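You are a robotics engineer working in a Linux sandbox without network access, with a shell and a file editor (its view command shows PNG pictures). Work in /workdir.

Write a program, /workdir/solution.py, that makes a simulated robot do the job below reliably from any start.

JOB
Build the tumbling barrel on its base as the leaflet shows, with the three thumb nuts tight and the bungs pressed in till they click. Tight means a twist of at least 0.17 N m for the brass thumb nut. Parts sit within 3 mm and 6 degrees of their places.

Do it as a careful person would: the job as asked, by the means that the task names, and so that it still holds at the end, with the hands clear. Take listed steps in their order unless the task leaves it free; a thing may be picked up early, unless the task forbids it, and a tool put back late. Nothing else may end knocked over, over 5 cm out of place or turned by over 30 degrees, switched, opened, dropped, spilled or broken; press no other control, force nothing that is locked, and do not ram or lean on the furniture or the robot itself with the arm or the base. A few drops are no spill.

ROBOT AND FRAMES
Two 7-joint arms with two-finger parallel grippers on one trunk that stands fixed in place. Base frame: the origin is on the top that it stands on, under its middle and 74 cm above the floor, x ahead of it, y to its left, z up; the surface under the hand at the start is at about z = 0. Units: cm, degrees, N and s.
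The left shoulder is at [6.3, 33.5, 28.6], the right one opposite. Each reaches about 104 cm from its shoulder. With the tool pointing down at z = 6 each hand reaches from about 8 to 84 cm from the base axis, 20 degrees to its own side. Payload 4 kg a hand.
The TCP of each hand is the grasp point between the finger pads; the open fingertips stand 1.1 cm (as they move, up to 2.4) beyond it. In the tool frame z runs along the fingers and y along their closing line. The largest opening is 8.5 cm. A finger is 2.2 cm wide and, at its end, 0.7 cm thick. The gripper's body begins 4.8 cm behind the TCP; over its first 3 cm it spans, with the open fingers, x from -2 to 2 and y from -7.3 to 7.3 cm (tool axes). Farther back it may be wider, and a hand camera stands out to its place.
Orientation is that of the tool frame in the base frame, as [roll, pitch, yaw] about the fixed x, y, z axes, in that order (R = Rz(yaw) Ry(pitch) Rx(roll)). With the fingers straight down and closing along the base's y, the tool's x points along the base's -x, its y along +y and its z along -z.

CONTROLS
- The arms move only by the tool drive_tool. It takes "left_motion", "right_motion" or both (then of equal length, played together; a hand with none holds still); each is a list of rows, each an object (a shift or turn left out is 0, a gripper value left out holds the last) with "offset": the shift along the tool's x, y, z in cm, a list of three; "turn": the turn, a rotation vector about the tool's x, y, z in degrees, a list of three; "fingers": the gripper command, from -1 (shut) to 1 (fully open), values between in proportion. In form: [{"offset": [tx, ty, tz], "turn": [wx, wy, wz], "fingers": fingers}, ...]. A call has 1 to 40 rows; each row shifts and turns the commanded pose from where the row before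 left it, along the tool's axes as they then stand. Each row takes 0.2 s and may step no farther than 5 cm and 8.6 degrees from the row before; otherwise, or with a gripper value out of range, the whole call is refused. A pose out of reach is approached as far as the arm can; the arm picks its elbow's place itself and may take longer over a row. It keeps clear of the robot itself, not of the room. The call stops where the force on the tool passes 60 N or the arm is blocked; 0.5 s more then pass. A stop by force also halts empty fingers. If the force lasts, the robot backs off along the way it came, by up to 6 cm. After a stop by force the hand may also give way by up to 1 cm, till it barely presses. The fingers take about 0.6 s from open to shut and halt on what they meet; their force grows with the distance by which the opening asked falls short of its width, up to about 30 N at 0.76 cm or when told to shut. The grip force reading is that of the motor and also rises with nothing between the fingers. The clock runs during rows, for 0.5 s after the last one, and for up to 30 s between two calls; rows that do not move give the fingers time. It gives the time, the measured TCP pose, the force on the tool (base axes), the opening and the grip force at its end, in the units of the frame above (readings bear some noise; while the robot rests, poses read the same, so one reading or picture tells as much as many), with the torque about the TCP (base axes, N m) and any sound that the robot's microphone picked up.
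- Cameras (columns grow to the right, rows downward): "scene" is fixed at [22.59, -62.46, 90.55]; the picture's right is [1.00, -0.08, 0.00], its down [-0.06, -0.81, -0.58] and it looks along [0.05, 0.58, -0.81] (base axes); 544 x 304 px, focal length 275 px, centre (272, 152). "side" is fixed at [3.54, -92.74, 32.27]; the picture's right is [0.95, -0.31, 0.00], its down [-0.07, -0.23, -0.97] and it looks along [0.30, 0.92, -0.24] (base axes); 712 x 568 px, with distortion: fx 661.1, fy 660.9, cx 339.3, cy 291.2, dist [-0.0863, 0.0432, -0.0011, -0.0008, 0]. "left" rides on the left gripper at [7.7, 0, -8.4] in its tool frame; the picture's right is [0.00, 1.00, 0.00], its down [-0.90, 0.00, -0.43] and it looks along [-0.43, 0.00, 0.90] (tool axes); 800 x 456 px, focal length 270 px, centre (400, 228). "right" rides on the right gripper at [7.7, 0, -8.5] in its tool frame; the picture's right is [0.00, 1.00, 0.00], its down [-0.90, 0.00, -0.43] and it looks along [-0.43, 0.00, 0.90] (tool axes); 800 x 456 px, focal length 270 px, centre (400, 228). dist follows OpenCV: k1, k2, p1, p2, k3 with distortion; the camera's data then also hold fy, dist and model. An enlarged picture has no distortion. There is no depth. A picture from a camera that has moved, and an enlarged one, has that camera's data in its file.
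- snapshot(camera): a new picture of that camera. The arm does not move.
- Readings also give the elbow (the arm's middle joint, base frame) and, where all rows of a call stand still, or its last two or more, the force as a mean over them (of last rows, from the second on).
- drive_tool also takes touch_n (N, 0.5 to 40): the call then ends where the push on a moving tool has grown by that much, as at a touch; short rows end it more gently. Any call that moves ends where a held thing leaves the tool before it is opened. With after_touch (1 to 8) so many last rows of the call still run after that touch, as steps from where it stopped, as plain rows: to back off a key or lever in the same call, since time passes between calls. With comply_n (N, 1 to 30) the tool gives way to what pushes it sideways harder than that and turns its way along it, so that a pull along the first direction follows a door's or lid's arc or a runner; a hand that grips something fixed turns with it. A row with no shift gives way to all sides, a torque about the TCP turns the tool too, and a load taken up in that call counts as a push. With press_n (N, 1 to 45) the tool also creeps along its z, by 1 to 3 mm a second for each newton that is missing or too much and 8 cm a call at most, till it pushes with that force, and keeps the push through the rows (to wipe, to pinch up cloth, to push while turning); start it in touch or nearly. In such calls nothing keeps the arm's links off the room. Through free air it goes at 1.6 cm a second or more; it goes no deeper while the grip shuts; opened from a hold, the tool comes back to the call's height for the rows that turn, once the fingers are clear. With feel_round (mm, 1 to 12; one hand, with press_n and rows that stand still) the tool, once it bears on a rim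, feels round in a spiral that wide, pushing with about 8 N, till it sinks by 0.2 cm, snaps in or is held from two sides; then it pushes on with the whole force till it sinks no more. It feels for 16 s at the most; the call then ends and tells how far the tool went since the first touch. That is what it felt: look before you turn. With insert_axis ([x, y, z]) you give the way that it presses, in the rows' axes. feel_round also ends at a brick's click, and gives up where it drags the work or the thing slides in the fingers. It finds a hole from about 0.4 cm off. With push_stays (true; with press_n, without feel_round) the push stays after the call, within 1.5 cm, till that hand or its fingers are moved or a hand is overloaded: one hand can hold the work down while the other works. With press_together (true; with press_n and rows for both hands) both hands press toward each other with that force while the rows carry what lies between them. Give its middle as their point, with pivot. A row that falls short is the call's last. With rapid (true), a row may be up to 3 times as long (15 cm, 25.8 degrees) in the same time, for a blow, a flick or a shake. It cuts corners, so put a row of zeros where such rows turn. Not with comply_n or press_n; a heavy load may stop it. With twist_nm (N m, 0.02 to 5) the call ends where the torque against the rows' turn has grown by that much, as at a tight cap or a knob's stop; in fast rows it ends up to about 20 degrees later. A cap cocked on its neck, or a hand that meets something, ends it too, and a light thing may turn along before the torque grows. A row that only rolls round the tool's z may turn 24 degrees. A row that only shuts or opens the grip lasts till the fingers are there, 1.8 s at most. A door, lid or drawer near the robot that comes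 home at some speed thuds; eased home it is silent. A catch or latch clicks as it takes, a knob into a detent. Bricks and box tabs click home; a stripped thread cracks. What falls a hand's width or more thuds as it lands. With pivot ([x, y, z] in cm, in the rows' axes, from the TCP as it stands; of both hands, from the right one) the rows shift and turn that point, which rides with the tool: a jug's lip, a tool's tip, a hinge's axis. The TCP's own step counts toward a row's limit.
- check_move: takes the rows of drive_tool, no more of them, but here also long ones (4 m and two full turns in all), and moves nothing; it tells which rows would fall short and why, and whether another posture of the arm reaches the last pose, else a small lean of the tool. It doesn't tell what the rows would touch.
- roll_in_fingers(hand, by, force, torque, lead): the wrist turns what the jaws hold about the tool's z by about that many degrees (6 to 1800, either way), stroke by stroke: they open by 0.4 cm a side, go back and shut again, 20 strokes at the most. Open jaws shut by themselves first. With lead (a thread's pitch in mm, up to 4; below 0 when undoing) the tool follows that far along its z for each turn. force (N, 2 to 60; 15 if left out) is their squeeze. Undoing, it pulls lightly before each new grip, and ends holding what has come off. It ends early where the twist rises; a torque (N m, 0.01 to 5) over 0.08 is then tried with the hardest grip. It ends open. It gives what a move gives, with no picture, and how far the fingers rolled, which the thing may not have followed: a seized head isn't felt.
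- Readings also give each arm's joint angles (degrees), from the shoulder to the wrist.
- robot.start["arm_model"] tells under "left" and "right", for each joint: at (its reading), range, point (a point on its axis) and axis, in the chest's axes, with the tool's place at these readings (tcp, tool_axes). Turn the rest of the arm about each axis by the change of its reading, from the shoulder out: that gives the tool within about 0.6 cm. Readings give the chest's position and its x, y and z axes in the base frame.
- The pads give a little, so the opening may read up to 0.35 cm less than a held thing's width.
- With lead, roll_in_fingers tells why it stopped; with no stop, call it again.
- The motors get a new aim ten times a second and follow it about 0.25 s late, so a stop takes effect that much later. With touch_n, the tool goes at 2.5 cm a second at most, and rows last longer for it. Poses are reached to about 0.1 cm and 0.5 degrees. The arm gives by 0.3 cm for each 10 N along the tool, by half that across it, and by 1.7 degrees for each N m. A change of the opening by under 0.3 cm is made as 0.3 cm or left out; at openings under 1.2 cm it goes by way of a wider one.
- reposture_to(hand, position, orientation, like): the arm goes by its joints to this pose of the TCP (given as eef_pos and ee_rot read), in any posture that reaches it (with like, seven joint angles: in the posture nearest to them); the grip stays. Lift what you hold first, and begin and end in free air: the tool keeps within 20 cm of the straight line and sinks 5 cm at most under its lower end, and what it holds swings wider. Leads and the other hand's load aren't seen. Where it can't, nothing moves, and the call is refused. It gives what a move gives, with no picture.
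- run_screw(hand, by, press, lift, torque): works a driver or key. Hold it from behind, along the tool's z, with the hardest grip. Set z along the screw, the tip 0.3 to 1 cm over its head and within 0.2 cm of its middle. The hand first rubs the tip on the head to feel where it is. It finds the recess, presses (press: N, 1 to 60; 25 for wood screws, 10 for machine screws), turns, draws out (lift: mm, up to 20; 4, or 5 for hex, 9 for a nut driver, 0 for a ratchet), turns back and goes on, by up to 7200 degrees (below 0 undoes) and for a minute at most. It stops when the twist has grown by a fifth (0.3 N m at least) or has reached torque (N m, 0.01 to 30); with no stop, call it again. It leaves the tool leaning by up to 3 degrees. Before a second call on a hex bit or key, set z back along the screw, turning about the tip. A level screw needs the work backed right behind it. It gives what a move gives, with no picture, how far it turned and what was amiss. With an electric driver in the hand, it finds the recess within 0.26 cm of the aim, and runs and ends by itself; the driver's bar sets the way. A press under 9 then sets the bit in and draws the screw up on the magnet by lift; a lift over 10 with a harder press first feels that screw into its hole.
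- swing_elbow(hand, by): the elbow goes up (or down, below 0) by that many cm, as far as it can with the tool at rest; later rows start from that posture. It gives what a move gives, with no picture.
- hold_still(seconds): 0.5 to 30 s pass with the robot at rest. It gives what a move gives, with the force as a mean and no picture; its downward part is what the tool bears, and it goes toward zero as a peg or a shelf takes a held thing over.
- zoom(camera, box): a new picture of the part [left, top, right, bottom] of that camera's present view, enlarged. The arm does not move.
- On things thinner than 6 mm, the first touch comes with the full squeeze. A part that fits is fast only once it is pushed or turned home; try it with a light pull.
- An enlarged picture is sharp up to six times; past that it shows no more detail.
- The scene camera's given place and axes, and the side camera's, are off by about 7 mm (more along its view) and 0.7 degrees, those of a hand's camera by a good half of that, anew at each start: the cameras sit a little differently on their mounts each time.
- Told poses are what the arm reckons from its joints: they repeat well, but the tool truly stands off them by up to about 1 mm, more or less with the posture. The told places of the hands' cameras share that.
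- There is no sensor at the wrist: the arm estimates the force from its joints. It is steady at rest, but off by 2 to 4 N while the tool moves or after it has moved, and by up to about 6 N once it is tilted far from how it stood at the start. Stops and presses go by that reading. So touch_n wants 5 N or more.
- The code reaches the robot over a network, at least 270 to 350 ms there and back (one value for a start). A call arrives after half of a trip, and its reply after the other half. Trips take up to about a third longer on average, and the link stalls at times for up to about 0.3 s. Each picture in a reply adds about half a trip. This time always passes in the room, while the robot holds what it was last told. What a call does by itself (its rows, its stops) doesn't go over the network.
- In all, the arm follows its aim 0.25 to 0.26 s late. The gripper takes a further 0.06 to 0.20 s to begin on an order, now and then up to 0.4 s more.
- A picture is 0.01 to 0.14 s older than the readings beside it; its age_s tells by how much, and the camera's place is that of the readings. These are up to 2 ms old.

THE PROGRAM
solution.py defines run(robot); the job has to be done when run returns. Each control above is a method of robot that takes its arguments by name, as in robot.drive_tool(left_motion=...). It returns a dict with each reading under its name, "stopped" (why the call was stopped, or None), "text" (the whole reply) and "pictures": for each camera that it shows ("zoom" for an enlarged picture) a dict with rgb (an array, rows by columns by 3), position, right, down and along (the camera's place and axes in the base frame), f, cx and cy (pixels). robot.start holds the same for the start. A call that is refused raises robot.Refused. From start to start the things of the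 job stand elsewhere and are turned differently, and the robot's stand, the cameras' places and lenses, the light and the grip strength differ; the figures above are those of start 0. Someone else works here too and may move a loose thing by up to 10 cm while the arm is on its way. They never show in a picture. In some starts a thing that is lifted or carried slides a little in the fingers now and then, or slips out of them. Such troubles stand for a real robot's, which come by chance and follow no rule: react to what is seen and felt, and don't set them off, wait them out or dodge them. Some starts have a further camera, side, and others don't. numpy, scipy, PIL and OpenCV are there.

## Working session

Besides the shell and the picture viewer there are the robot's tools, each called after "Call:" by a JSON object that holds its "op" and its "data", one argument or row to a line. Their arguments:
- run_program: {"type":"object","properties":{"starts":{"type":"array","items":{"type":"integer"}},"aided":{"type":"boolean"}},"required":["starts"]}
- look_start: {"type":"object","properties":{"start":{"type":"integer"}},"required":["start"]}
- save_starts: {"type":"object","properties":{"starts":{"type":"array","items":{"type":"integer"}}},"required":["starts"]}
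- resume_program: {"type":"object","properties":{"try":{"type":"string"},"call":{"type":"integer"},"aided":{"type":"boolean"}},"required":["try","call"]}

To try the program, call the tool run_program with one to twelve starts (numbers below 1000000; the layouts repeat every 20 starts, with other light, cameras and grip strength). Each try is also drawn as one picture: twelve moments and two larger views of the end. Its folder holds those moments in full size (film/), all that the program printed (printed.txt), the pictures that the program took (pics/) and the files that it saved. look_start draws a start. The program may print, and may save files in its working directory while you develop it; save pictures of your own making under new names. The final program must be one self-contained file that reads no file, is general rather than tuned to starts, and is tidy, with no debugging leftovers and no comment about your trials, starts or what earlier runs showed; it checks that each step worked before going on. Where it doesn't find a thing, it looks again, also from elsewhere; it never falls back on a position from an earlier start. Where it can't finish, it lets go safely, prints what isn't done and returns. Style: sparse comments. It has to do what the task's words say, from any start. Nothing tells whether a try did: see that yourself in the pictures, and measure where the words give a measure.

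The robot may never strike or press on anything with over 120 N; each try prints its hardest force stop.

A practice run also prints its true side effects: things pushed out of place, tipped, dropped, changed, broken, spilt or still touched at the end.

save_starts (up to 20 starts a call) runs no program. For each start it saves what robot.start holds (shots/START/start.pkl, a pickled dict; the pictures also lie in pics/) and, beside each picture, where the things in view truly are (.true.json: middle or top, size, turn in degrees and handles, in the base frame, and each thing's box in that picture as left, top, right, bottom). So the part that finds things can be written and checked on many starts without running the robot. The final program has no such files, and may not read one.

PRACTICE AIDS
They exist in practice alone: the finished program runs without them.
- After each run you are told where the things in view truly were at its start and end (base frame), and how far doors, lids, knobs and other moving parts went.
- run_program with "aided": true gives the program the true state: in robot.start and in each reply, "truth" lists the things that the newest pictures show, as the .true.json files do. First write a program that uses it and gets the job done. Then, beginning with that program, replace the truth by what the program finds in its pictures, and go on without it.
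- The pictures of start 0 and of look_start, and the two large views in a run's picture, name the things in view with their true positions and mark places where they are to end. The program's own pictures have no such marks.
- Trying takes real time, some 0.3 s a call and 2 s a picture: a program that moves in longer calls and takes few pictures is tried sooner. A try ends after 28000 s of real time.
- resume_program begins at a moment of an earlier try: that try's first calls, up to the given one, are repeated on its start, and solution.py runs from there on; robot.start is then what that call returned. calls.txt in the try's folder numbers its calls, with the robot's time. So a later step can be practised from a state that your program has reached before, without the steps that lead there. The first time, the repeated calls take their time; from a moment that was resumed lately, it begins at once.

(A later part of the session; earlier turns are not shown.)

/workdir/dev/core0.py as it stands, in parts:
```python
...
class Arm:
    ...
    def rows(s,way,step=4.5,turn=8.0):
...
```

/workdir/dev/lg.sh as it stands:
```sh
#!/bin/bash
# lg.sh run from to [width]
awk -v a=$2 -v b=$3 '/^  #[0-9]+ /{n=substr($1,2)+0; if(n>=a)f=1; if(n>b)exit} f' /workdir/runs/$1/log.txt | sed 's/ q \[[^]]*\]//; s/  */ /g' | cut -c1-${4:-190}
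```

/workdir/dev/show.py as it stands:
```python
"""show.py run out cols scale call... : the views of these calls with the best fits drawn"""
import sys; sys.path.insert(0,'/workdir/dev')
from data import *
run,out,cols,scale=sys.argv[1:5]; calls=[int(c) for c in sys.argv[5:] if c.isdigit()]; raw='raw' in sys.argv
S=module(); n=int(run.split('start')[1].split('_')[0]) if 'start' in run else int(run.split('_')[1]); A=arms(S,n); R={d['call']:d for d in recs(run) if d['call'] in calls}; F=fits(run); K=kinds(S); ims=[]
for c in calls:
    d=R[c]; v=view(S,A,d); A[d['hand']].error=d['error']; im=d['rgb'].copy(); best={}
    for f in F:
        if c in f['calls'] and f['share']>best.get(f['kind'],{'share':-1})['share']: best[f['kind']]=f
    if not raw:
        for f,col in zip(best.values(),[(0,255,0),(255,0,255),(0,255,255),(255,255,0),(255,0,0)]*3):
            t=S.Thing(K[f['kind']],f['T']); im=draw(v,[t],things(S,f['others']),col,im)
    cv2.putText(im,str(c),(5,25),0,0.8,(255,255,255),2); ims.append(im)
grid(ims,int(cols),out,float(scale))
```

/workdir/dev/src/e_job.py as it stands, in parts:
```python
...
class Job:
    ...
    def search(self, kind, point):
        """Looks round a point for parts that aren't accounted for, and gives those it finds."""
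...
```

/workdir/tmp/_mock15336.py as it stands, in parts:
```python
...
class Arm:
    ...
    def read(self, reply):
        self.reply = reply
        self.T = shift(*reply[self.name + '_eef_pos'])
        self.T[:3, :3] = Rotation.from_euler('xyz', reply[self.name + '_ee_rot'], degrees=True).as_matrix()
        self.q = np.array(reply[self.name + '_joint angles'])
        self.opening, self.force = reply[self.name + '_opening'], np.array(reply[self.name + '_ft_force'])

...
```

```bash
cd /workdir && sed -n 672,705p runs/051_start238/log.txt | cut -c1-200; echo; grep -n -E "^> (take|put_down|restage)|held up|out of reach|blocked" runs/051_start224/log.txt | sed -n 14,70p | cut -c1-330 | grep -v "restage"
```

```text
> examine nut [ 12.2  -27.89  -0.08] yaw -78.8 lean 0.0 cpu 138
  #453 1382 r drive 11  [ 12.19 -22.01   7.46] [179.7  40.2  90.1] F [ 1.7 -0.8  0.8] op 8.53 q [ 50  46 -41 131  32  61 -29]  
  #455 1386 r drive 13  [ 17.02 -25.09  15.67] [179.8  19.9  30.1] F [ 0.8 -1.7 -0.4] op 8.53 q [  0  11 -37 135   5  56 -11]  
    best [454, 456] examine nut 0.71 [0.72 0.71 0.71 0.47 0.44] [ 12.27 -27.95  -0.04] yaw -0.0 lean 0.0 moved [ 0.07 -0.06  0.04] ERR [ 0.07 -0.05 -0.09] tilt 0
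  -> examine True cpu 139
> restage nut [ 12.27 -27.95  -0.04] yaw 138.1 lean 0.0 [ 38.78 -29.11  11.6 ] yaw -30.2 lean 0.0 cpu 139
> take nut [ 12.27 -27.95  -0.04] yaw 138.1 lean 0.0 right [ 0.51 -0.88  3.3 ] yaw -60.0 lean 135.0   cpu 143
  #458 1397 r drive 14  [ 12.49 -27.01   5.57] [179.5  45.3  77.6] F [ 0.7 -0.9  0.8] op 3.63 q [ 43  51 -35 134  33  56 -32]  
    best [459] take nut 0.76 [0.76 0.77] [ 12.26 -27.89  -0.02] yaw 138.1 lean 0.0 moved [-0.01  0.05  0.02] ERR [ 0.06  0.01 -0.07] tilt 0
  #460 1400 r drive 6 {'touch_n': 10} [ 12.47 -26.88   3.33] [179.9  45.   78.4] F [ 0.9 -1.3  1.9] op 3.63 q [ 44  55 -33 134  36  53 -35]  
    best [461] take nut 0.86 [0.86 0.86] [ 12.29 -27.77  -0.02] yaw 138.2 lean 0.0 moved [0.04 0.12 0.  ] ERR [ 0.09  0.13 -0.07] tilt 0
  #462 1402 r drive 1  [ 12.47 -26.87   3.36] [179.9  44.9  78.4] F [ 0.7 -1.1  1.5] op 2.44 q [ 44  55 -33 134  36  53 -35]  
  #463 1404 r drive 7 {'touch_n': np.float64(13.5)} [ 12.47 -26.84   5.85] [179.9  44.9  78.4] F [ 2.1 -1.4  0.2] op 2.44 q [ 42  51 -36 134  33  56 -32]  
> put_down  cpu 145
  #464 1412 r drive 23  [ 31.67 -63.01  19.73] [-179.9   31.7  -59.8] F [ 0.6 -0.6 -0.1] op 2.44 q [-53  41   0  76  -4  94  -6]  
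    best [465] put_down nut 0.78 [0.78 0.78 0.79 0.79] [ 31.61 -62.88  16.28] yaw 0.9 lean 13.5 moved [-0.02 -0.01  0.01] ERR [ 0.02 -0.22  0.01] tilt 13
  #466 1420 r drive 32 {'touch_n': 6} [ 31.73 -63.16   4.26] [-179.8   32.4  -60.2] F [ 0.6 -1.6 -1.3] op 2.44 q [-53  54   0  82  -4  76  -5]  
    best [467] put_down nut 0.81 [0.81 0.82 0.82 0.82] [ 31.64 -62.99   0.82] yaw 0.4 lean 12.7 moved [-0.02 -0.01  0.  ] ERR [ 0.06 -0.25  0.05] tilt 13
  #468 1423 r drive 4 {'touch_n': 6} [ 31.74 -63.19   3.64] [-179.9   32.3  -59.7] F [ 0.4 -1.7  0.3] op 2.44 q [-53  55   0  82  -4  75  -5] ['stopped in row 4 (right hand): the force on the tool cha
  #469 1424 r drive 1  [ 31.74 -63.19   3.63] [-179.8   32.4  -59.7] F [ 0.5 -1.6 -0.1] op 3.13 q [-53  55   0  82  -4  75  -5]  
  #470 1426 r drive 3  [ 31.71 -63.12   5.68] [-179.8   32.3  -59.7] F [-0.5 -0.8 -1.6] op 3.13 q [-53  53   0  82  -4  78  -5]  
  #471 1428 r drive 4  [ 31.67 -63.09  22.03] [-179.9   31.9  -59.7] F [-0.2 -1.8 -1. ] op 3.13 q [-52  40   0  74  -4  98  -6]  
  -> restage True cpu 148
> examine nut [ 31.65 -63.08   0.17] yaw 0.9 lean 12.8 cpu 148
  #472 1432 r drive 16  [ 31.63 -62.9   10.14] [179.8   0.1  30.3] F [ 0.3 -0.8  0.3] op 8.48 q [-65  30 -22 113  17  40  63]  
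  #474 1438 r drive 23  [ 31.63 -62.9   10.13] [-179.6    0.  -119.9] F [ 1.4 -1.4  1.1] op 8.48 q [-35  28  20 114 -15  39 -55]  
    best [473, 475] examine nut 0.74 [0.66 0.74 0.77 0.38 0.39] [ 31.55 -62.88  -0.09] yaw 0.0 lean 0.0 moved [-0.1   0.19 -0.25] ERR [-0.05 -0.08 -0.14] tilt 0
  -> examine True cpu 149
> take nut [ 31.55 -62.88  -0.09] yaw 153.9 lean 0.0 right [-0.   -0.    2.93] yaw 150.0 lean 180.0   cpu 150
  #477 1444 r drive 12  [ 31.67 -62.9    6.34] [179.8  -0.3 -56.1] F [ 0.3 -0.3  0.5] op 3.99 q [-48  33   2 116  -2  32  -5]  
    best [478] take nut 0.74 [0.74 0.76] [ 31.53 -62.86  -0.08] yaw 153.9 lean 0.0 moved [-0.01  0.02  0.  ] ERR [-0.07 -0.06 -0.13] tilt 0
  #479 1447 r drive 8 {'touch_n': 10} [ 31.51 -62.87   2.84] [-179.6    0.2  -56.2] F [ 3.1 -0.9  0.7] op 3.99 q [-49  37   1 117  -2  26  -4]  
    best [480] take nut 0.76 [0.76 0.77] [ 31.54 -62.89  -0.08] yaw 153.8 lean 0.0 moved [ 0.01 -0.03  0.01] ERR [-0.06 -0.09 -0.13] tilt 0
  #481 1449 r drive 1  [ 31.52 -62.89   2.86] [-179.6    0.1  -56.2] F [ 3.2 -0.9  0.4] op 2.44 q [-49  37   1 117  -2  26  -4]  

475:> take plate [ 16.89 -52.26  -0.03] yaw 109.5 lean 0.1 right [-0.24 -0.    4.22] yaw 180.0 lean 170.0   cpu 74
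511:> take nut [ 52.64 -57.97  -0.13] yaw -157.6 lean 1.4 right [-0.   -0.    2.93] yaw 120.0 lean 180.0   cpu 80
552:> take nut [ 44.09 -58.94   0.31] yaw 147.9 lean 2.2 right [-0.03  0.    3.48] yaw -150.0 lean 180.0   cpu 92
573:> take nut [ 44.05 -56.36   1.47] yaw -87.1 lean 80.0 right [-1.16  0.    2.67] yaw -0.0 lean 150.0   cpu 108
582:> put_down  cpu 108
601:> take nut [59.63  9.11  1.44] yaw 98.4 lean 180.0 right [ 0.71 -0.71 -1.  ] yaw 135.0 lean 45.0   cpu 122
608:> put_down  cpu 123
626:> take nut [ 15.88 -19.03   1.28] yaw 89.8 lean 90.3 right [-1.3   0.    0.23] yaw 0.0 lean 60.0   cpu 131
633:> put_down  cpu 132
649:> take nut [ 16.19 -19.48   1.23] yaw 60.4 lean 90.3 left [-1.8  -0.37  0.95] yaw 10.1 lean 90.0   cpu 141
652:  #447 1202 l drive 37  [ 15.27 -20.16  21.73] [-164.9    0.3 -119.8] F [-0.4 -0.6  0.8] op 3.59 q [ 61  37 -45  84  43  68   4] ['left hand out of reach, approached as far as the arm can: row 33 (row 33: the arm would meet the other arm; sh'] 
653:!!! take Setback the arm was held up
663:> take nut [ 16.33 -19.52   1.14] yaw -119.1 lean 89.5 left [-2.02 -0.37  0.96] yaw 25.0 lean 90.0   cpu 150
664:  #455 1231 l drive 21  [ 15.54 -20.17  21.23] [-165.    -0.4 -119.1] F [0.5 0.1 1.2] op 3.63 q [ 77  31 -16  86  25  58  17] ['left hand out of reach, approached as far as the arm can: row 17 (row 17: the arm would meet the other arm; sh'] 
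665:!!! take Setback the arm was held up
673:> take nut [ 16.33 -19.53   1.05] yaw -118.9 lean 89.2 left [-2.03 -0.37  0.96] yaw 23.3 lean 90.0   cpu 157
674:  #461 1255 l drive 21  [ 15.47 -20.15  20.91] [-164.9   -1.  -118.8] F [-1.3 -0.1  3. ] op 3.63 q [ 69  33 -28  86  33  60  10] ['left hand out of reach, approached as far as the arm can: row 17 (row 17: the arm would meet the other arm; sh'] 
675:!!! take Setback the arm was held up
683:> take nut [ 16.33 -19.52   1.12] yaw -119.2 lean 89.6 left [-2.02 -0.37  0.96] yaw 35.0 lean 90.0   cpu 163
684:  #467 1280 l drive 20  [ 15.59 -20.13  21.22] [-165.1   -0.4 -119.2] F [-0.4 -1.8  1.7] op 3.59 q [ 63  36 -39  85  39  64   6] ['left hand out of reach, approached as far as the arm can: row 17 (row 17: the arm would meet the other arm; sh'] 
685:!!! take Setback the arm was held up
693:> take nut [ 16.29 -19.5    1.07] yaw -119.0 lean 89.7 left [-2.02 -0.37  0.95] yaw 0.4 lean 90.0   cpu 170
694:  #473 1304 l drive 21  [ 15.44 -20.2   21.39] [-165.1   -0.1 -119.1] F [0.4 0.1 0.5] op 3.63 q [ 59  39 -48  84  46  69   2] ['left hand out of reach, approached as far as the arm can: row 17 (row 17: the arm would meet the other arm; sh'] 
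695:!!! take Setback the arm was held up
705:> take nut [ 16.32 -19.49   1.09] yaw -119.7 lean 89.8 left [-2.02 -0.37  0.95] yaw 17.1 lean 90.0   cpu 177
706:  #481 1333 l drive 20  [ 15.51 -20.15  21.27] [-165.    -0.4 -119.8] F [-1.7  1.9  1.1] op 3.55 q [ 77  31 -15  86  24  58  18] ['left hand out of reach, approached as far as the arm can: row 16 (row 16: the arm would meet the other arm; sh'] 
707:!!! take Setback the arm was held up
715:> take nut [ 16.31 -19.5    1.09] yaw -119.2 lean 89.6 left [-2.02 -0.37  0.95] yaw 30.0 lean 90.0   cpu 184
716:  #487 1358 l drive 21  [ 15.48 -20.09  21.31] [-165.    -0.3 -119.2] F [1.5 0.9 2.6] op 3.63 q [ 70  33 -28  86  32  61  11] ['left hand out of reach, approached as far as the arm can: row 17 (row 17: the arm would meet the other arm; sh'] 
717:!!! take Setback the arm was held up
725:> take nut [ 16.32 -19.52   1.14] yaw -119.2 lean 89.7 right [-2.09 -0.32  0.24] yaw 15.0 lean 60.0   cpu 190
733:> put_down  cpu 193
751:> take nut [ 16.25 -19.09   1.23] yaw 90.3 lean 90.5 right [-1.3   0.    0.63] yaw -0.0 lean 60.0   cpu 199
760:> put_down  cpu 201
776:> take nut [51.83  8.81  1.07] yaw -59.2 lean 89.9 right [-2.14  0.36  1.32] yaw 165.0 lean 105.0   cpu 209
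784:> put_down  cpu 212
```

```bash
cd /workdir && dev/lg.sh 051_start224 684 716 330 | sed 's/ q \[[^]]*\]//'; echo; dev/lg.sh 051_start236 418 452 330 | sed 's/ q \[[^]]*\]//'
```

```text
 #684 2187 r drive 6 {'touch_n': np.float64(12.1)} [ 31.49 -68.92 5.96] [179.7 0. -47.9] F [ 1.7 -0.9 -0.4] op 1.55 
> insert [ 3.12 -1.8 10.9 ] yaw -30.0 lean 0.0 cpu 241
 #685 2194 r drive 17 [ 34.66 -26.8 21.89] [-180. -0.1 -45.8] F [ 2.2 -1.4 1.3] op 1.52 
 best [686] watch bung 0.59 [0.46 0.59 0.59] [ 34.71 -26.81 17.94] yaw -75.9 lean 0.1 moved [ 0. 0.01 -0.38] 
 best [686] watch plate 0.72 [0.72 0.76] [ 31.51 -24.97 10.03] yaw -120.6 lean 0.0 moved [-0.01 -0.06 0.01] ERR [ 0.01 -0.07 0.03] tilt 0
 watch off [ 0.1 -0.01 7.04] rot [-0.04 -0.06 -0.22]
 #687 2197 r drive 8 {'touch_n': 10} [ 34.58 -26.81 18.53] [-180. -0.1 -45.8] F [ 2.4 -1.4 1.6] op 1.52 
 best [688] watch bung 0.63 [0.51 0.63 0.63 0.65] [ 34.57 -26.78 14.61] yaw -75.8 lean 0.1 moved [-0. 0.02 -0.38] 
 best [688] watch plate 0.68 [0.68 0.67] [ 31.5 -24.98 10.02] yaw -120.8 lean 0.0 moved [-0. -0.02 -0. ] ERR [ 0. -0.08 0.02] tilt 0
 watch off [-0.03 0.04 3.71] rot [ 0.04 0.04 -0.07]
 #689 2200 r drive 6 {'touch_n': 10} [ 34.66 -26.81 16.15] [-180. -0.1 -45.8] F [ 2.5 -1.2 0.5] op 1.52 
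 best [690] watch bung 0.63 [0.51 0.63 0.64 0.66] [ 34.67 -26.8 12.18] yaw -75.8 lean 0.0 moved [-0. 0.02 -0.38] 
 watch off [0.08 0.02 1.28] rot [ 0. 0.01 -0.06]
 #691 2202 r drive 5 {'touch_n': 6} [ 34.56 -26.79 15.52] [-180. -0.1 -45.3] F [ 2.6 -0.6 1.6] op 1.52 ['stopped in row 4 (right hand): the force on the tool changed by as much as was asked; the commanded pose now l'] stopped in row 4 (right hand): the force on the tool changed by as much as was asked; the commanded pose now lie
> fasten [ 3.12 -1.8 10.9 ] yaw -75.0 lean 0.0 cpu 244
 #692 2211 r drive 8 {'press_n': 25, 'feel_round': 3} [ 34.64 -27.08 15.11] [-177.6 0. -45.1] F [ 2.3 -1.2 3.5] op 1.55 ['the right tool went since the first touch: [0.07, -0.29, -0.25]', 'stopped in row 8 (right hand): it sank and bears again, or is held from two sides; the commanded pose is now t'] stopped in row 8 (right hand
 best [693] watch bung 0.55 [0.42 0.55 0.53 0.59] [ 34.79 -26.96 11.13] yaw -75.1 lean 2.4 moved [ 0.02 0.03 -0.38] 
 watch off [ 0.19 -0.14 0.23] rot [ 1.64 -1.73 0.62]
 #694 2214 r drive 4 {'touch_n': 10} [ 34.57 -26.81 16.04] [180. -0.2 -45.5] F [ 1.4 -1.8 0.4] op 1.55 
 best [695] watch bung 0.57 [0.5 0.48 0.57 0.67] [ 34.57 -26.81 12.29] yaw -75.5 lean 0.2 moved [ 0.01 0.02 -0.18] 
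 watch off [-0.03 0.01 1.39] rot [-0.07 -0.14 0.22]
 #696 2216 r drive 5 {'touch_n': 6} [ 34.69 -26.89 15.13] [-179.9 0.1 -46. ] F [ 3.2 -4.2 1.6] op 1.55 ['stopped in row 5 (right hand): the force on the tool changed by as much as was asked; the commanded pose now l'] stopped in row 5 (right hand): the force on the tool changed by as much as was asked; the commanded pose now lie
> fasten [ 3.12 -1.8 10.9 ] yaw -75.0 lean 0.0 cpu 245
 #697 2234 r drive 8 {'press_n': 25, 'feel_round': 3} [ 35.02 -27.31 15.14] [180. 2.8 -46.5] F [-1. -3. 9.4] op 1.55 ['the right tool went since the first touch: [0.34, -0.39, 0.03]'] 
 best [698] watch bung 0.48 [0.45 0.48 0.5 0.65] [ 34.89 -27.13 11.2 ] yaw -76.6 lean 3.0 moved [-0.03 0.03 -0.37] 
 watch off [ 0.29 -0.31 0.3 ] rot [ 2.17 2.05 -0.77]
 #699 2237 r drive 5 {'touch_n': 10} [ 34.74 -26.87 15.89] [-179.8 -0.3 -45.6] F [ 2. -2. 0.3] op 1.55 
 best [700] watch bung 0.43 [0.43 0.43 0.47 0.62] [ 34.75 -26.89 11.94] yaw -75.7 lean 0.3 moved [-0.01 0.02 -0.37] 
 watch off [ 0.16 -0.07 1.04] rot [-0. -0.25 0.08]
 #701 2239 r drive 5 {'touch_n': 6} [ 34.69 -26.94 15.03] [-179.9 -0.3 -45.6] F [ 2. -2.1 0.7] op 1.55 ['stopped in row 5 (right hand): the force on the tool changed by as much as was asked; the commanded pose now l'] stopped in row 5 (right hand): the force on the tool changed by as much as was asked; the commanded pose now lie
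> fasten [ 3.12 -1.8 10.9 ] yaw -75.0 lean 0.0 cpu 246
 #702 2248 r drive 8 {'press_n': 25, 'feel_round': 3} [ 35.06 -27.24 15.2 ] [179.5 2.2 -46.2] F [ 1.8 -1.9 3.8] op 1.55 ['the right tool went since the first touch: [0.35, -0.3, 0.17]', 'stopped in row 8 (right hand): it sank and bears again, or is held from two sides; the commanded pose is now t'] stopped in row 8 (right hand):
 best [703] watch bung 0.65 [0.42 0.43 0.47 0.65] [ 34.63 -26.87 11.12] yaw -76.6 lean 9.5 moved [-0.33 0.31 -0.49] 
 watch off [ 0.03 -0.05 0.22] rot [ 6.45 6.98 -0.45]
 #704 2250 r drive 5 {'touch_n': 10} [ 34.54 -26.71 16.25] [-179.7 -7.4 -46. ] F [ 1.2 -1.2 1.1] op 1.55 
 best [705] watch bung 0.65 [0.43 0.65 0.64 0.67] [ 34.62 -26.82 12.13] yaw -75.9 lean 0.3 moved [-0.26 0.25 -0.56] 
 watch off [0.02 0.01 1.23] rot [ 0.17 -0.2 -0.17]
 #706 2253 r drive 5 {'touch_n': 6} [ 34.38 -26.61 15.12] [179.9 -7.3 -45.6] F [ 1.9 -1.9 1.4] op 1.55 ['stopped in row 5 (right hand): the force on the tool changed by as much as was asked; the commanded pose now l'] stopped in row 5 (right hand): the force on the tool changed by as much as was asked; the commanded pose now lie
> fasten [ 3.12 -1.8 10.9 ] yaw -75.0 lean 0.0 cpu 247
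 #707 2260 r drive 8 {'press_n': 25, 'feel_round': 3} [ 34.69 -26.92 15.13] [-179.8 -4.5 -45.6] F [ 1.1 -2.6 4.3] op 1.55 ['the right tool went since the first touch: [0.28, -0.3, 0.01]', 'stopped in row 8 (right hand): it sank and bears again, or is held from two sides; the commanded pose is now t'] stopped in row 8 (right hand
 #708 2262 r drive 1 [ 34.68 -26.92 15.14] [-179.8 -4.5 -45.6] F [ 1.4 -2. 0. ] op 2.26 
> check bung [ 3.12 -1.8 10.9 ] yaw -75.0 lean 0.0 cpu 247
 #709 2264 r drive 3 [ 34.69 -26.9 16.99] [-179.7 -4.5 -45.6] F [ 1.6 -1.9 -0.8] op 2.26 
 #710 2265 r drive 1 [ 34.67 -26.92 18.2 ] [-179.7 -4.5 -45.6] F [ 2.7 -2. 0.2] op 2.26 
 fit [711] check bung 0.48 [ 34.49 -26.76 10.91] yaw -75.7 lean 0.0 moved [-0.11 0.06 0.01] 
 #712 2267 r drive 3 [ 34.61 -26.93 20.18] [-179.7 -4.5 -45.6] F [ 2.9 -1. -0.4] op 2.26 
 #713 2268 r drive 1 [ 34.66 -26.87 21.87] [-179.7 -4.5 -45.6] F [ 2. -0.7 -0.2] op 2.26 
> examine bung [ 34.49 -26.76 10.91] yaw -75.7 lean 0.0 cpu 247
 #714 2274 r drive 21 [ 34.51 -26.84 21.54] [179.8 0. 89.9] F [ 1.9 -1.9 0.1] op 8.51 
 #716 2280 r drive 23 [ 34.51 -26.84 21.48] [-179.8 0.1 -60.2] F [ 1.6 -2.2 0. ] op 8.51 
 best [715, 717] examine bung 0.71 [0.59 0.5 0.71 0.34 0.36] [ 34.6 -26.81 11.56] yaw 0.4 lean 9.4 moved [ 0.12 -0.04 0.65] 
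 -> examine True cpu 248
!!! check Setback it does not sit in its place
!!! insert Setback it does not sit in its place
> examine bung [ 34.6 -26.81 11.56] yaw -54.0 lean 9.4 cpu 248

 #418 1259 r drive 8 {'touch_n': 10} [ 33.73 -14.09 15.85] [-180. 0. 120.5] F [-1. 1.1 0.7] op 2.48 
 best [419] watch nut 0.69 [0.69 0.73 0.76] [ 33.74 -14.07 13.04] yaw 30.5 lean 0.1 moved [ 0.02 -0.01 0.01] ERR [ 0.04 0.03 -0.11] tilt 0
 watch off [-0.03 -0.03 1.45] rot [-0.1 -0.1 -0.11]
 #420 1262 r drive 6 {'touch_n': 6} [ 33.76 -14.09 14.95] [180. 0. 120.4] F [0.3 0.4 2.2] op 2.48 ['stopped in row 5 (right hand): the force on the tool changed by as much as was asked; the commanded pose now l'] stopped in row 5 (right hand): the force on the tool changed by as much as was asked; the commanded pose now lies on 
> fasten [ 7.36 -4.25 11.6 ] yaw 30.0 lean 0.0 cpu 98
 #421 1269 r drive 8 {'press_n': 8, 'feel_round': 3} [ 33.78 -14.11 14.9 ] [-179.9 -0.7 121.1] F [0.1 0.4 1.7] op 2.48 ['the right tool went since the first touch: [0.02, -0.02, -0.05]', 'stopped in row 8 (right hand): it sank and bears again, or is held from two sides; the commanded pose is now t'] stopped in row 8 (right hand)
 #422 1281 r roll_ 0 {'by': 300, 'force': 15, 'torque': 0.25, 'lead': 1.0} [ 33.82 -14.1 14.8 ] [ 179.7 -0.2 -178.9] F [-0.9 1. 0. ] op 3.8 ['fingers rolled: 300.0', 'strokes: 2'] 
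 #423 1290 r drive 40 [ 33.86 -14.12 14.83] [-180. -0.1 121.2] F [-0.8 0.7 0.3] op 3.8 
 #424 1355 r roll_ 0 {'by': 900, 'force': 15, 'torque': 0.25, 'lead': 1.0} [ 33.77 -14.04 14.59] [179.6 0.6 -58.9] F [-0.6 0.9 0.2] op 3.8 ['fingers rolled: 900.0', 'strokes: 6'] 
 #425 1361 r drive 25 [ 33.81 -14.06 14.61] [-179.8 0.3 121.2] F [-0.3 0.5 0.6] op 3.8 
 #426 1426 r roll_ 0 {'by': 900, 'force': 15, 'torque': 0.25, 'lead': 1.0} [ 33.8 -14.1 14.32] [179.2 -0.2 -58.8] F [-1.2 1.6 0.7] op 3.8 ['fingers rolled: 900.0', 'strokes: 6'] 
 #427 1432 r drive 25 [ 33.83 -14.13 14.29] [179.5 0.1 121.4] F [ 0.3 -0.3 -0.4] op 3.8 
 #428 1476 r roll_ 0 {'by': 900, 'force': 15, 'torque': 0.25, 'lead': 1.0} [ 33.79 -14.12 14.28] [179.7 -0.3 71.1] F [-0.5 -0.2 -0.1] op 3.76 ['fingers rolled: 209.0', 'strokes: 7', 'stopped: the twist at the wrist rose to the torque asked for'] the twist at the wrist rose to the torque asked for
 #429 1484 r roll_ 0 {'by': 60, 'force': 15, 'torque': 0.25, 'lead': 1.0} [ 33.78 -14.15 14.26] [-179.9 -0.6 11.1] F [-0.1 0.4 -0.1] op 3.76 ['fingers rolled: 60.0', 'strokes: 1'] 
 #430 1488 r drive 16 [ 33.75 -14. 14.3 ] [-179.9 0. 121.5] F [-0.6 -0.7 0.5] op 3.76 
 #431 1501 r roll_ 0 {'by': 900, 'force': 15, 'torque': 0.25, 'lead': 1.0} [ 33.78 -14.04 14.28] [179.9 0. 98.9] F [-2.2 0.9 1.1] op 3.76 ['fingers rolled: 22.0', 'strokes: 2', 'stopped: the twist at the wrist rose to the torque asked for'] the twist at the wrist rose to the torque asked for
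 #432 1517 r roll_ 0 {'by': 60, 'force': 15, 'torque': 0.25, 'lead': 1.0} [ 33.83 -14.1 14.24] [-180. -0.1 39.4] F [-0.9 1. -0.4] op 3.76 ['fingers rolled: 60.0', 'strokes: 3'] 
 #433 1520 r drive 12 [ 33.66 -14.05 14.29] [-179.7 0.3 121.2] F [-1.6 0.7 0.5] op 3.76 
!!! fasten Setback it does not get tight
!!! insert Setback it does not get tight
 #434 1522 r drive 4 [ 33.71 -14.06 16.3 ] [-179.8 0.3 121. ] F [-0.8 0.8 0.6] op 3.76 
 #435 1523 r drive 2 [ 33.66 -14.05 22.1 ] [-179.9 0.3 121. ] F [-0.7 -0.5 -0.1] op 3.76 
> search nut [ 33.67 -14.1 4. ] cpu 98
 #436 1530 r drive 23 [ 33.77 -14.03 24.08] [-180. 0.1 -30.1] F [-0.2 0.2 -0.8] op 8.52 
> examine nut [ 33.81 -13.88 11.6 ] yaw 0.0 lean 0.0 cpu 99
 #438 1532 r drive 4 [ 33.84 -13.87 21.37] [-180. 0.1 -30. ] F [-2. 0. 1.1] op 8.52 
 #440 1537 r drive 19 [ 33.86 -13.77 21.38] [179.9 0. 90. ] F [-1.1 1.6 0.5] op 8.52 
 best [439, 441] examine nut 0.77 [0.77 0.71 0.77 0.35 0.37] [ 33.86 -14.13 11.52] yaw 0.2 lean 2.2 moved [ 0.05 -0.26 -0.08] ERR [ 0.03 0.07 -0.13] tilt 0
 -> examine True cpu 100
> take nut [ 33.86 -14.13 11.52] yaw 175.9 lean 2.2 right [-0. -0. 2.93] yaw 180.0 lean 180.0 cpu 100
 #443 1544 r drive 16 [ 33.77 -14.06 18.01] [179.8 -2.3 -4.1] F [-1.7 -0.1 1.3] op 3.96 
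 best [444] take nut 0.74 [0.74 0.74] [ 33.83 -14.12 11.53] yaw 175.9 lean 2.2 moved [-0.03 0.02 0.01] ERR [ 0. 0.08 -0.12] tilt 0
 #445 1547 r drive 9 {'touch_n': 10} [ 33.77 -14.17 14.51] [-179.8 -2. -4.1] F [-1.1 1.5 1.3] op 3.96 
 best [446] take nut 0.75 [0.75 0.76] [ 33.82 -14.13 11.53] yaw 175.9 lean 2.2 moved [-0.01 -0.01 0.01] ERR [-0.01 0.07 -0.12] tilt 0
 #447 1549 r drive 1 [ 33.78 -14.15 14.52] [-179.8 -2. -4.1] F [-1.1 1.1 1.5] op 2.48 
> fasten [ 7.36 -4.25 11.6 ] yaw -30.0 lean 0.0 cpu 101
 #448 1556 r drive 8 {'press_n': 8, 'feel_round': 3} [ 33.81 -14.17 14.47] [-179.4 -1.9 -4.2] F [-0.5 1. 1.3] op 2.48 ['the right tool went since the first touch: [0.03, -0.03, -0.05]', 'stopped in row 8 (right hand): it sank and bears again, or is held from two sides; the commanded pose is now t'] stopped in row 8 (right hand):
 #449 1569 r roll_ 0 {'by': 300, 'force': 15, 'torque': 0.25, 'lead': 1.0} [ 33.81 -14.2 14.45] [-179.3 -2. -22.7] F [-0.5 0.5 0.4] op 3.76 ['fingers rolled: 17.0', 'strokes: 2', 'stopped: the twist at the wrist rose to the torque asked for'] the twist at the wrist rose to the torque asked for
 #450 1580 r roll_ 0 {'by': 60, 'force': 15, 'torque': 0.25, 'lead': 1.0} [ 33.81 -14.19 14.44] [-179.6 -2.1 -22.8] F [ 0. 1.5 -1.1] op 3.76 ['fingers rolled: 1.0', 'strokes: 2', 'stopped: the twist at the wrist rose to the torque asked for'] the twist at the wrist rose to the torque asked for
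> check nut [ 7.36 -4.25 11.6 ] yaw -30.0 lean 0.0 cpu 101
 #451 1581 r drive 2 [ 33.76 -14.19 16.43] [-179.5 -2.1 -22.8] F [-1. 0.6 -1.8] op 3.76 
 #452 1582 r drive 1 [ 33.81 -14.14 17.46] [-179.5 -2.2 -22.8] F [-1.9 1. -1.8] op 3.76 
 best [453] check plate 0.68 [0.68 0.71] [ 26.42 -10.05 10.09] yaw 0.6 lean 0.0 moved [ 0.15 -0.12 -0. ] ERR [0.12 0.05 0.09] tilt 0
 fit [453] check nut 0.72 [ 33.87 -14.16 11.62] yaw -29.5 lean 0.0 moved [-0.16 0.11 0.02] ERR [ 0.07 0.04 -0.03] tilt 0
```

```bash
cd /workdir && python3 - <<'EOF'
import glob,re,collections
C=collections.Counter(); rows=[]
for f in sorted(glob.glob('runs/0[345]*/log.txt')):
    L=open(f).read().split('\n')
    for i,l in enumerate(L):
        if "'press_n': 25" in l:
            prev=next(x for x in L[i-1::-1] if x.startswith('  #'))
            z0=float(re.search(r'\[\s*\S+\s+\S+\s+(\S+)\s*\]',prev[prev.find('}')+1:])[1]); z1=float(re.search(r'\[\s*\S+\s+\S+\s+(\S+)\s*\]',l[l.find('}'):])[1])
            went=re.search(r'first touch: \[(.*?)\]',l); snap='snap' in l
            C[snap]+=1
            nxt=L[i+1][:40]
            if not snap or len(rows)<6: rows.append((f.split('/')[1],l.split()[0],z0,z1,went and went[1],snap,'LETGO' if 'drive 1 ' in nxt else ''))
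print(C)
for r in rows: print(*r)
C=collections.Counter()
for f in sorted(glob.glob('runs/0[345]*/log.txt')):
    for l in open(f):
        if ' roll_ ' in l:
            by=re.search(r"'by': (\d+)",l)[1]; r=float(re.search(r'rolled: ([\d.]+)',l)[1]); st=re.search(r"'stopped: (.*?)'",l)
            C[by,('<5' if r<5 else '<30' if r<30 else 'more') if by=='60' else '',st and st[1]]+=1
for k,v in sorted(C.items(),key=str): print(k,v)
EOF
grep -m2 "'press_n': 25" runs/051_start225/log.txt | cut -c1-520; python3 dev/show.py 051_start224 a.png 3 0.53 683 686 690 693 698 703 711 715 717
```

```text
Counter({True: 129, False: 61})
030_start60 #503 15.44 15.19 -0.05, -0.17, -0.13 False 
030_start60 #508 15.41 14.63 -0.01, 0.07, -0.75 True LETGO
030_start60 #551 15.02 14.39 -0.01, -0.13, -0.59 True LETGO
030_start60 #595 15.15 14.35 -0.01, -0.07, -0.74 True LETGO
030_start63 #448 15.18 14.46 0.03, -0.07, -0.63 True LETGO
030_start63 #473 15.2 14.45 0.06, -0.08, -0.61 True LETGO
030_start63 #518 15.13 14.92 0.05, -0.18, -0.16 False 
030_start63 #523 15.07 14.94 0.2, -0.19, -0.14 False 
030_start63 #528 15.13 14.9 0.08, -0.13, -0.13 False 
030_start63 #533 15.1 14.9 0.36, -0.02, -0.15 False 
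030_start63 #538 15.09 14.87 0.11, -0.14, -0.17 False 
030_start70 #468 15.24 14.89 -0.04, -0.35, -0.17 False 
030_start70 #473 15.04 14.78 0.06, -0.39, -0.26 False 
030_start73 #440 15.09 14.78 -0.02, 0.23, -0.21 False 
030_start73 #445 14.97 14.77 0.02, 0.16, -0.2 False 
030_start73 #450 15.03 14.77 -0.04, 0.3, -0.25 False 
030_start74 #437 15.03 14.77 -0.13, 0.08, -0.2 False 
030_start74 #442 15.03 14.79 0.05, -0.15, -0.19 False 
030_start74 #500 15.16 14.85 -0.25, 0.16, -0.26 False 
030_start75 #530 15.08 14.86 0.14, -0.29, -0.19 False 
032_start86 #604 15.13 14.78 0.05, -0.14, -0.16 False 
033_start101 #529 15.23 14.86 -0.04, 0.12, -0.18 False 
033_start102 #510 15.07 14.79 -0.15, 0.04, -0.21 False 
033_start109 #482 15.09 14.78 0.04, -0.09, -0.19 False 
033_start118 #529 15.14 14.84 -0.03, 0.13, -0.2 False 
034_start121 #579 15.07 14.83 -0.19, -0.31, -0.24 False 
034_start121 #584 15.03 14.86 0.03, -0.3, -0.17 False 
034_start121 #792 15.2 14.86 -0.11, -0.12, -0.17 False 
034_start127 #547 15.19 14.93 0.04, -0.14, -0.16 False 
034_start127 #552 15.18 14.84 -0.23, -0.15, -0.23 False 
034_start129 #1020 15.13 14.77 0.02, -0.16, -0.21 False 
034_start129 #1025 15.13 14.78 0.04, -0.14, -0.14 False 
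034_start132 #7604 15.33 14.98 -0.24, -0.07, -0.22 False 
034_start132 #7609 15.23 14.98 -0.18, -0.1, -0.22 False 
034_start136 #1369 15.11 14.85 -0.28, 0.23, -0.21 False 
034_start136 #1374 15.08 14.88 -0.43, 0.25, -0.21 False 
042_start201 #556 15.05 14.74 -0.06, -0.14, -0.17 False 
042_start201 #561 15.0 14.79 0.01, -0.15, -0.15 False 
042_start203 #674 15.22 14.87 0.1, -0.11, -0.15 False 
042_start203 #679 15.22 14.99 0.12, -0.17, -0.04 False 
042_start203 #709 15.18 14.82 -0.14, 0.07, -0.19 False 
042_start206 #549 15.21 14.93 -0.03, -0.12, -0.07 False 
042_start206 #579 15.06 14.76 -0.21, -0.01, -0.17 False 
042_start208 #457 14.93 14.74 0.11, -0.1, -0.17 False 
042_start208 #487 15.08 14.81 0.13, -0.1, -0.19 False 
042_start208 #492 15.19 14.91 0.03, -0.07, -0.09 False 
051_start222 #512 15.25 14.88 -0.26, -0.08, -0.18 False 
051_start222 #517 15.15 14.97 -0.24, -0.13, -0.08 False 
051_start222 #522 15.17 14.87 -0.09, 0.17, -0.2 False 
051_start222 #527 15.08 14.86 -0.31, -0.17, -0.21 False 
051_start222 #532 15.24 14.96 -0.15, 0.13, -0.07 False 
051_start223 #538 15.11 14.82 0.1, -0.25, -0.21 False 
051_start223 #543 15.22 14.88 0.17, -0.17, -0.14 False 
051_start223 #548 15.12 14.79 -0.09, -0.13, -0.25 False 
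051_start224 #637 15.19 14.85 0.03, -0.12, -0.17 False 
051_start224 #692 15.52 15.11 0.07, -0.29, -0.25 False 
051_start224 #697 15.13 15.14 0.34, -0.39, 0.03 False 
051_start224 #702 15.03 15.2 0.35, -0.3, 0.17 False 
051_start224 #707 15.12 15.13 0.28, -0.3, 0.01 False LETGO
051_start225 #464 15.12 14.78 -0.4, -0.12, -0.22 False 
051_start226 #487 15.25 14.97 -0.1, -0.33, -0.18 False 
051_start226 #492 15.11 14.89 -0.03, -0.2, -0.2 False 
051_start228 #464 14.99 14.77 -0.04, -0.2, -0.16 False 
051_start228 #519 15.15 14.76 0.06, -0.14, -0.23 False 
051_start237 #461 15.22 14.8 -0.07, -0.23, -0.2 False 
051_start239 #489 15.04 14.83 0.03, -0.18, -0.15 False 
('300', '', 'the twist at the wrist rose to the torque asked for') 1
('300', '', None) 139
('60', '<30', 'the twist at the wrist rose to the torque asked for') 2
('60', '<5', 'the twist at the wrist rose to the torque asked for') 137
('60', 'more', None) 7
('900', '', 'the twist at the wrist rose to the torque asked for') 145
('900', '', None) 278
  #439 1478 r drive 8 {'press_n': 25, 'feel_round': 3} [36.44  3.52 14.36] [179.4  -2.7  75.6] F [ 2.  -2.6  1.4] op 1.56 q [ 39  32 -16  97  10  50  17] ['the right tool went since the first touch: [-0.06, -0.13, -0.68]', 'heard: snap', 'stopped in row 8 (right hand): it sank and bears again, or is held from two sides; the commanded pose is now t'] stopped in row 8 (right hand): it sank and bears again, or is held from two sides; the commanded pose is now the measured one
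  #464 1538 r drive 8 {'press_n': 25, 'feel_round': 3} [33.12 -1.95 14.78] [-179.6   -6.3   15.1] F [-9.6 -5.2  8. ] op 1.56 q [ 57  22   7 112   1  40 -36] ['the right tool went since the first touch: [-0.4, -0.12, -0.22]'] Traceback (most recent call last):
  File "/workdir/dev/show.py", line 7, in <module>
    d=R[c]; v=view(S,A,d); A[d['hand']].error=d['error']; im=d['rgb'].copy(); best={}
      ~^^^
KeyError: 683
```

```bash
cd /workdir; ls; wc -l dev/src/*.py; cat mk.sh; cat dev/dbg.py | head -80
```

```text
__pycache__
bak
dev
mk.sh
pics
runs
shots
solution.py
start0
tmp
  108 dev/src/a_math.py
  193 dev/src/b_arm.py
  282 dev/src/c_shapes.py
  370 dev/src/d_view.py
  835 dev/src/e_job.py
 1788 total
#!/bin/bash
cd /workdir
cat dev/src/*.py "$@" > solution.py && python3 -m py_compile solution.py && wc -l solution.py

import pickle as _pk, time as _time, traceback as _tb
np.set_printoptions(suppress=True, precision=2, linewidth=250)
_TRUTH, _CALLS, _TAG, _JOB = [None], [0], [''], [None]
def _wrap(robot):
    for name in ('drive_tool', 'reposture_to', 'roll_in_fingers', 'snapshot', 'zoom', 'hold_still'):
        def make(f, name):
            def g(**kw):
                r = f(**kw)
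                _CALLS[0] += 1
                if 'truth' in r: _TRUTH[0] = r['truth']
                if 'clock' in r and name not in ('snapshot', 'zoom'):
                    h = kw.get('hand') or ('left' if 'left_motion' in kw else 'right')
                    extra = [l[:110] for l in r['text'].split('\n') if not l.startswith(('left_', 'right_', 'chest', 'clock', 'left joints', 'right joints', 'truth', 'head pan', 'stops so far'))]
                    opts = {k: v for k, v in kw.items() if k not in ('insert_axis', 'left_motion', 'right_motion', 'hand', 'position', 'orientation', 'like')}
                    _log('  #%d %.0f %s %s' % (_CALLS[0], r['clock'], h[0], name[:5]), len(kw.get(h + '_motion', [])), opts or '', np.array(r[h + '_eef_pos']), np.array(r[h + '_ee_rot']), 'F', np.array(r[h + '_ft_force']), 'op', r[h + '_opening'], 'q', np.round(r[h + '_joint angles']).astype(int), extra or '', r.get('stopped') or '')
                return r
            return g
        setattr(robot, name, make(getattr(robot, name), name))
def _log(*a):
    with open('log.txt', 'a') as f: print(*a, file=f)
def _dump(name, d):
    with open(name, 'ab') as f: _pk.dump(d, f)
_vi = View.__init__
def _vinit(self, arm, picture):
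    _vi(self, arm, picture)
    d = {k: v for k, v in picture.items() if k != 'rgb'}
    job = _JOB[0]
    d.update(png=cv2.imencode('.jpg', np.asarray(picture['rgb'])[:, :, ::-1], [cv2.IMWRITE_JPEG_QUALITY, 96, cv2.IMWRITE_JPEG_SAMPLING_FACTOR, cv2.IMWRITE_JPEG_SAMPLING_FACTOR_444])[1],
             hand=arm.name, opening=arm.opening, tag=_TAG[0], truth=_TRUTH[0], call=_CALLS[0], error=arm.error, T=arm.T, holds=list(arm.holds) if arm.load else None, load=(arm.load.kind.name, arm.load.T) if arm.load else None, wood=arm.wood,
             world={k: [(t.kind.name, t.T) for t in getattr(job, k)] for k in ('fixed', 'built', 'loose')} if job else None)
    self.call = _CALLS[0]
    _dump('views.pkl', d)
View.__init__ = _vinit
def _pose(T): return '%s yaw %.1f lean %.1f' % (T[:3, 3], heading(T[:, 0]), lean(T))
def _true(kind, T):
    if not _TRUTH[0]: return ''
    c = apply(T, [0, 0, kind.height / 2])
    t = min((t for t in _TRUTH[0] if kind.name in t['name']), key=lambda t: norm(np.array(t['centre']) - c), default=None)
    return 'ERR %s tilt %s' % (c - t['centre'], t['tilt']) if t and norm(np.array(t['centre']) - c) < 4 else ''
_fit, _best, _depth = fit, ranked_fits, [0]
def fit(thing, views, spread, others=(), pivot=None):
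    T, share = _fit(thing, views, spread, others, pivot)
    _dump('fits.pkl', dict(calls=[v.call for v in views], kind=thing.kind.name, T0=thing.T, spread=spread, T=T, share=share, pivot=pivot, tag=_TAG[0], errors=[v.arm.error for v in views],
                           others=[(o.kind.name, o.T) for o in others if o is not thing]))
    if _depth[0]: _SH.append(share)
    elif _TAG[0] != 'calibrate': _log('    fit', [v.call for v in views], _TAG[0], thing.kind.name, '%.2f' % share, _pose(T), 'moved', T[:3, 3] - thing.T[:3, 3], _true(thing.kind, T))
    return T, share
_SH = []
def ranked_fits(kind, guesses, views, others, pivot=None):
    _depth[0] += 1; _SH.clear()
    out = _best(kind, guesses, views, others, pivot); T, share = out[0] if out else (None, 0.0)
    _depth[0] -= 1
    _log('    best', [v.call for v in views], _TAG[0], kind.name, '%.2f' % share, np.array(_SH[:8]), *([_pose(T), 'moved', T[:3, 3] - guesses[0][0][:3, 3], _true(kind, T)] if guesses else []))
    return out
def _trace(name):
    f = getattr(Job, name)
    def g(self, *a, **k):
        old, _TAG[0], _JOB[0] = _TAG[0], name, self
        show = lambda x: x.name if isinstance(x, (Kind, Arm)) else x.kind.name + ' ' + _pose(x.T) if isinstance(x, Thing) else _pose(x) if isinstance(x, np.ndarray) and x.shape == (4, 4) else ''
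        if name not in ('watch',): _log('>' if name != 'mount' else '=====', name, *map(show, a), 'cpu %.0f' % _time.process_time())
        try:
            r = f(self, *a, **k)
            if name == 'calibrate': _log('  error', self.arm.error[:3, 3], rotation(self.arm.error), 'base', _pose(self.base.T), self.arm.wood, r)
            if name in ('examine', 'restage', 'shove', 'tip_up'): _log('  ->', name, bool(r), 'cpu %.0f' % _time.process_time())
            if name == 'survey': _log('  loose', [(t.kind.name, t.T[:2, 3].round(1).tolist()) for t in self.loose[13:]])
            if name == 'watch': _log('  watch off', (r[0].tool @ self.arm.load.T)[:3, 3] - r[1][:3, 3], 'rot', rotation(r[0].tool @ self.arm.load.T @ inverse(r[1])))
            return r
        except (Setback, Trouble) as e:
            _log('!!!', name, type(e).__name__, e); raise
        finally:
            _TAG[0] = old
    setattr(Job, name, g)
for _n in ('survey', 'calibrate', 'measure_rack', 'examine', 'take', 'restage', 'put_down', 'watch', 'insert', 'settle', 'fasten', 'check', 'mount', 'shove', 'tip_up', 'approach'):
    if hasattr(Job, _n): _trace(_n)
_search = Job.search
def _s(self, kind, points):
    _log('> search', kind.name, points, 'cpu %.0f' % _time.process_time()); _TAG[0] = 'search'
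    yield from _search(self, kind, points)
Job.search = _s
```

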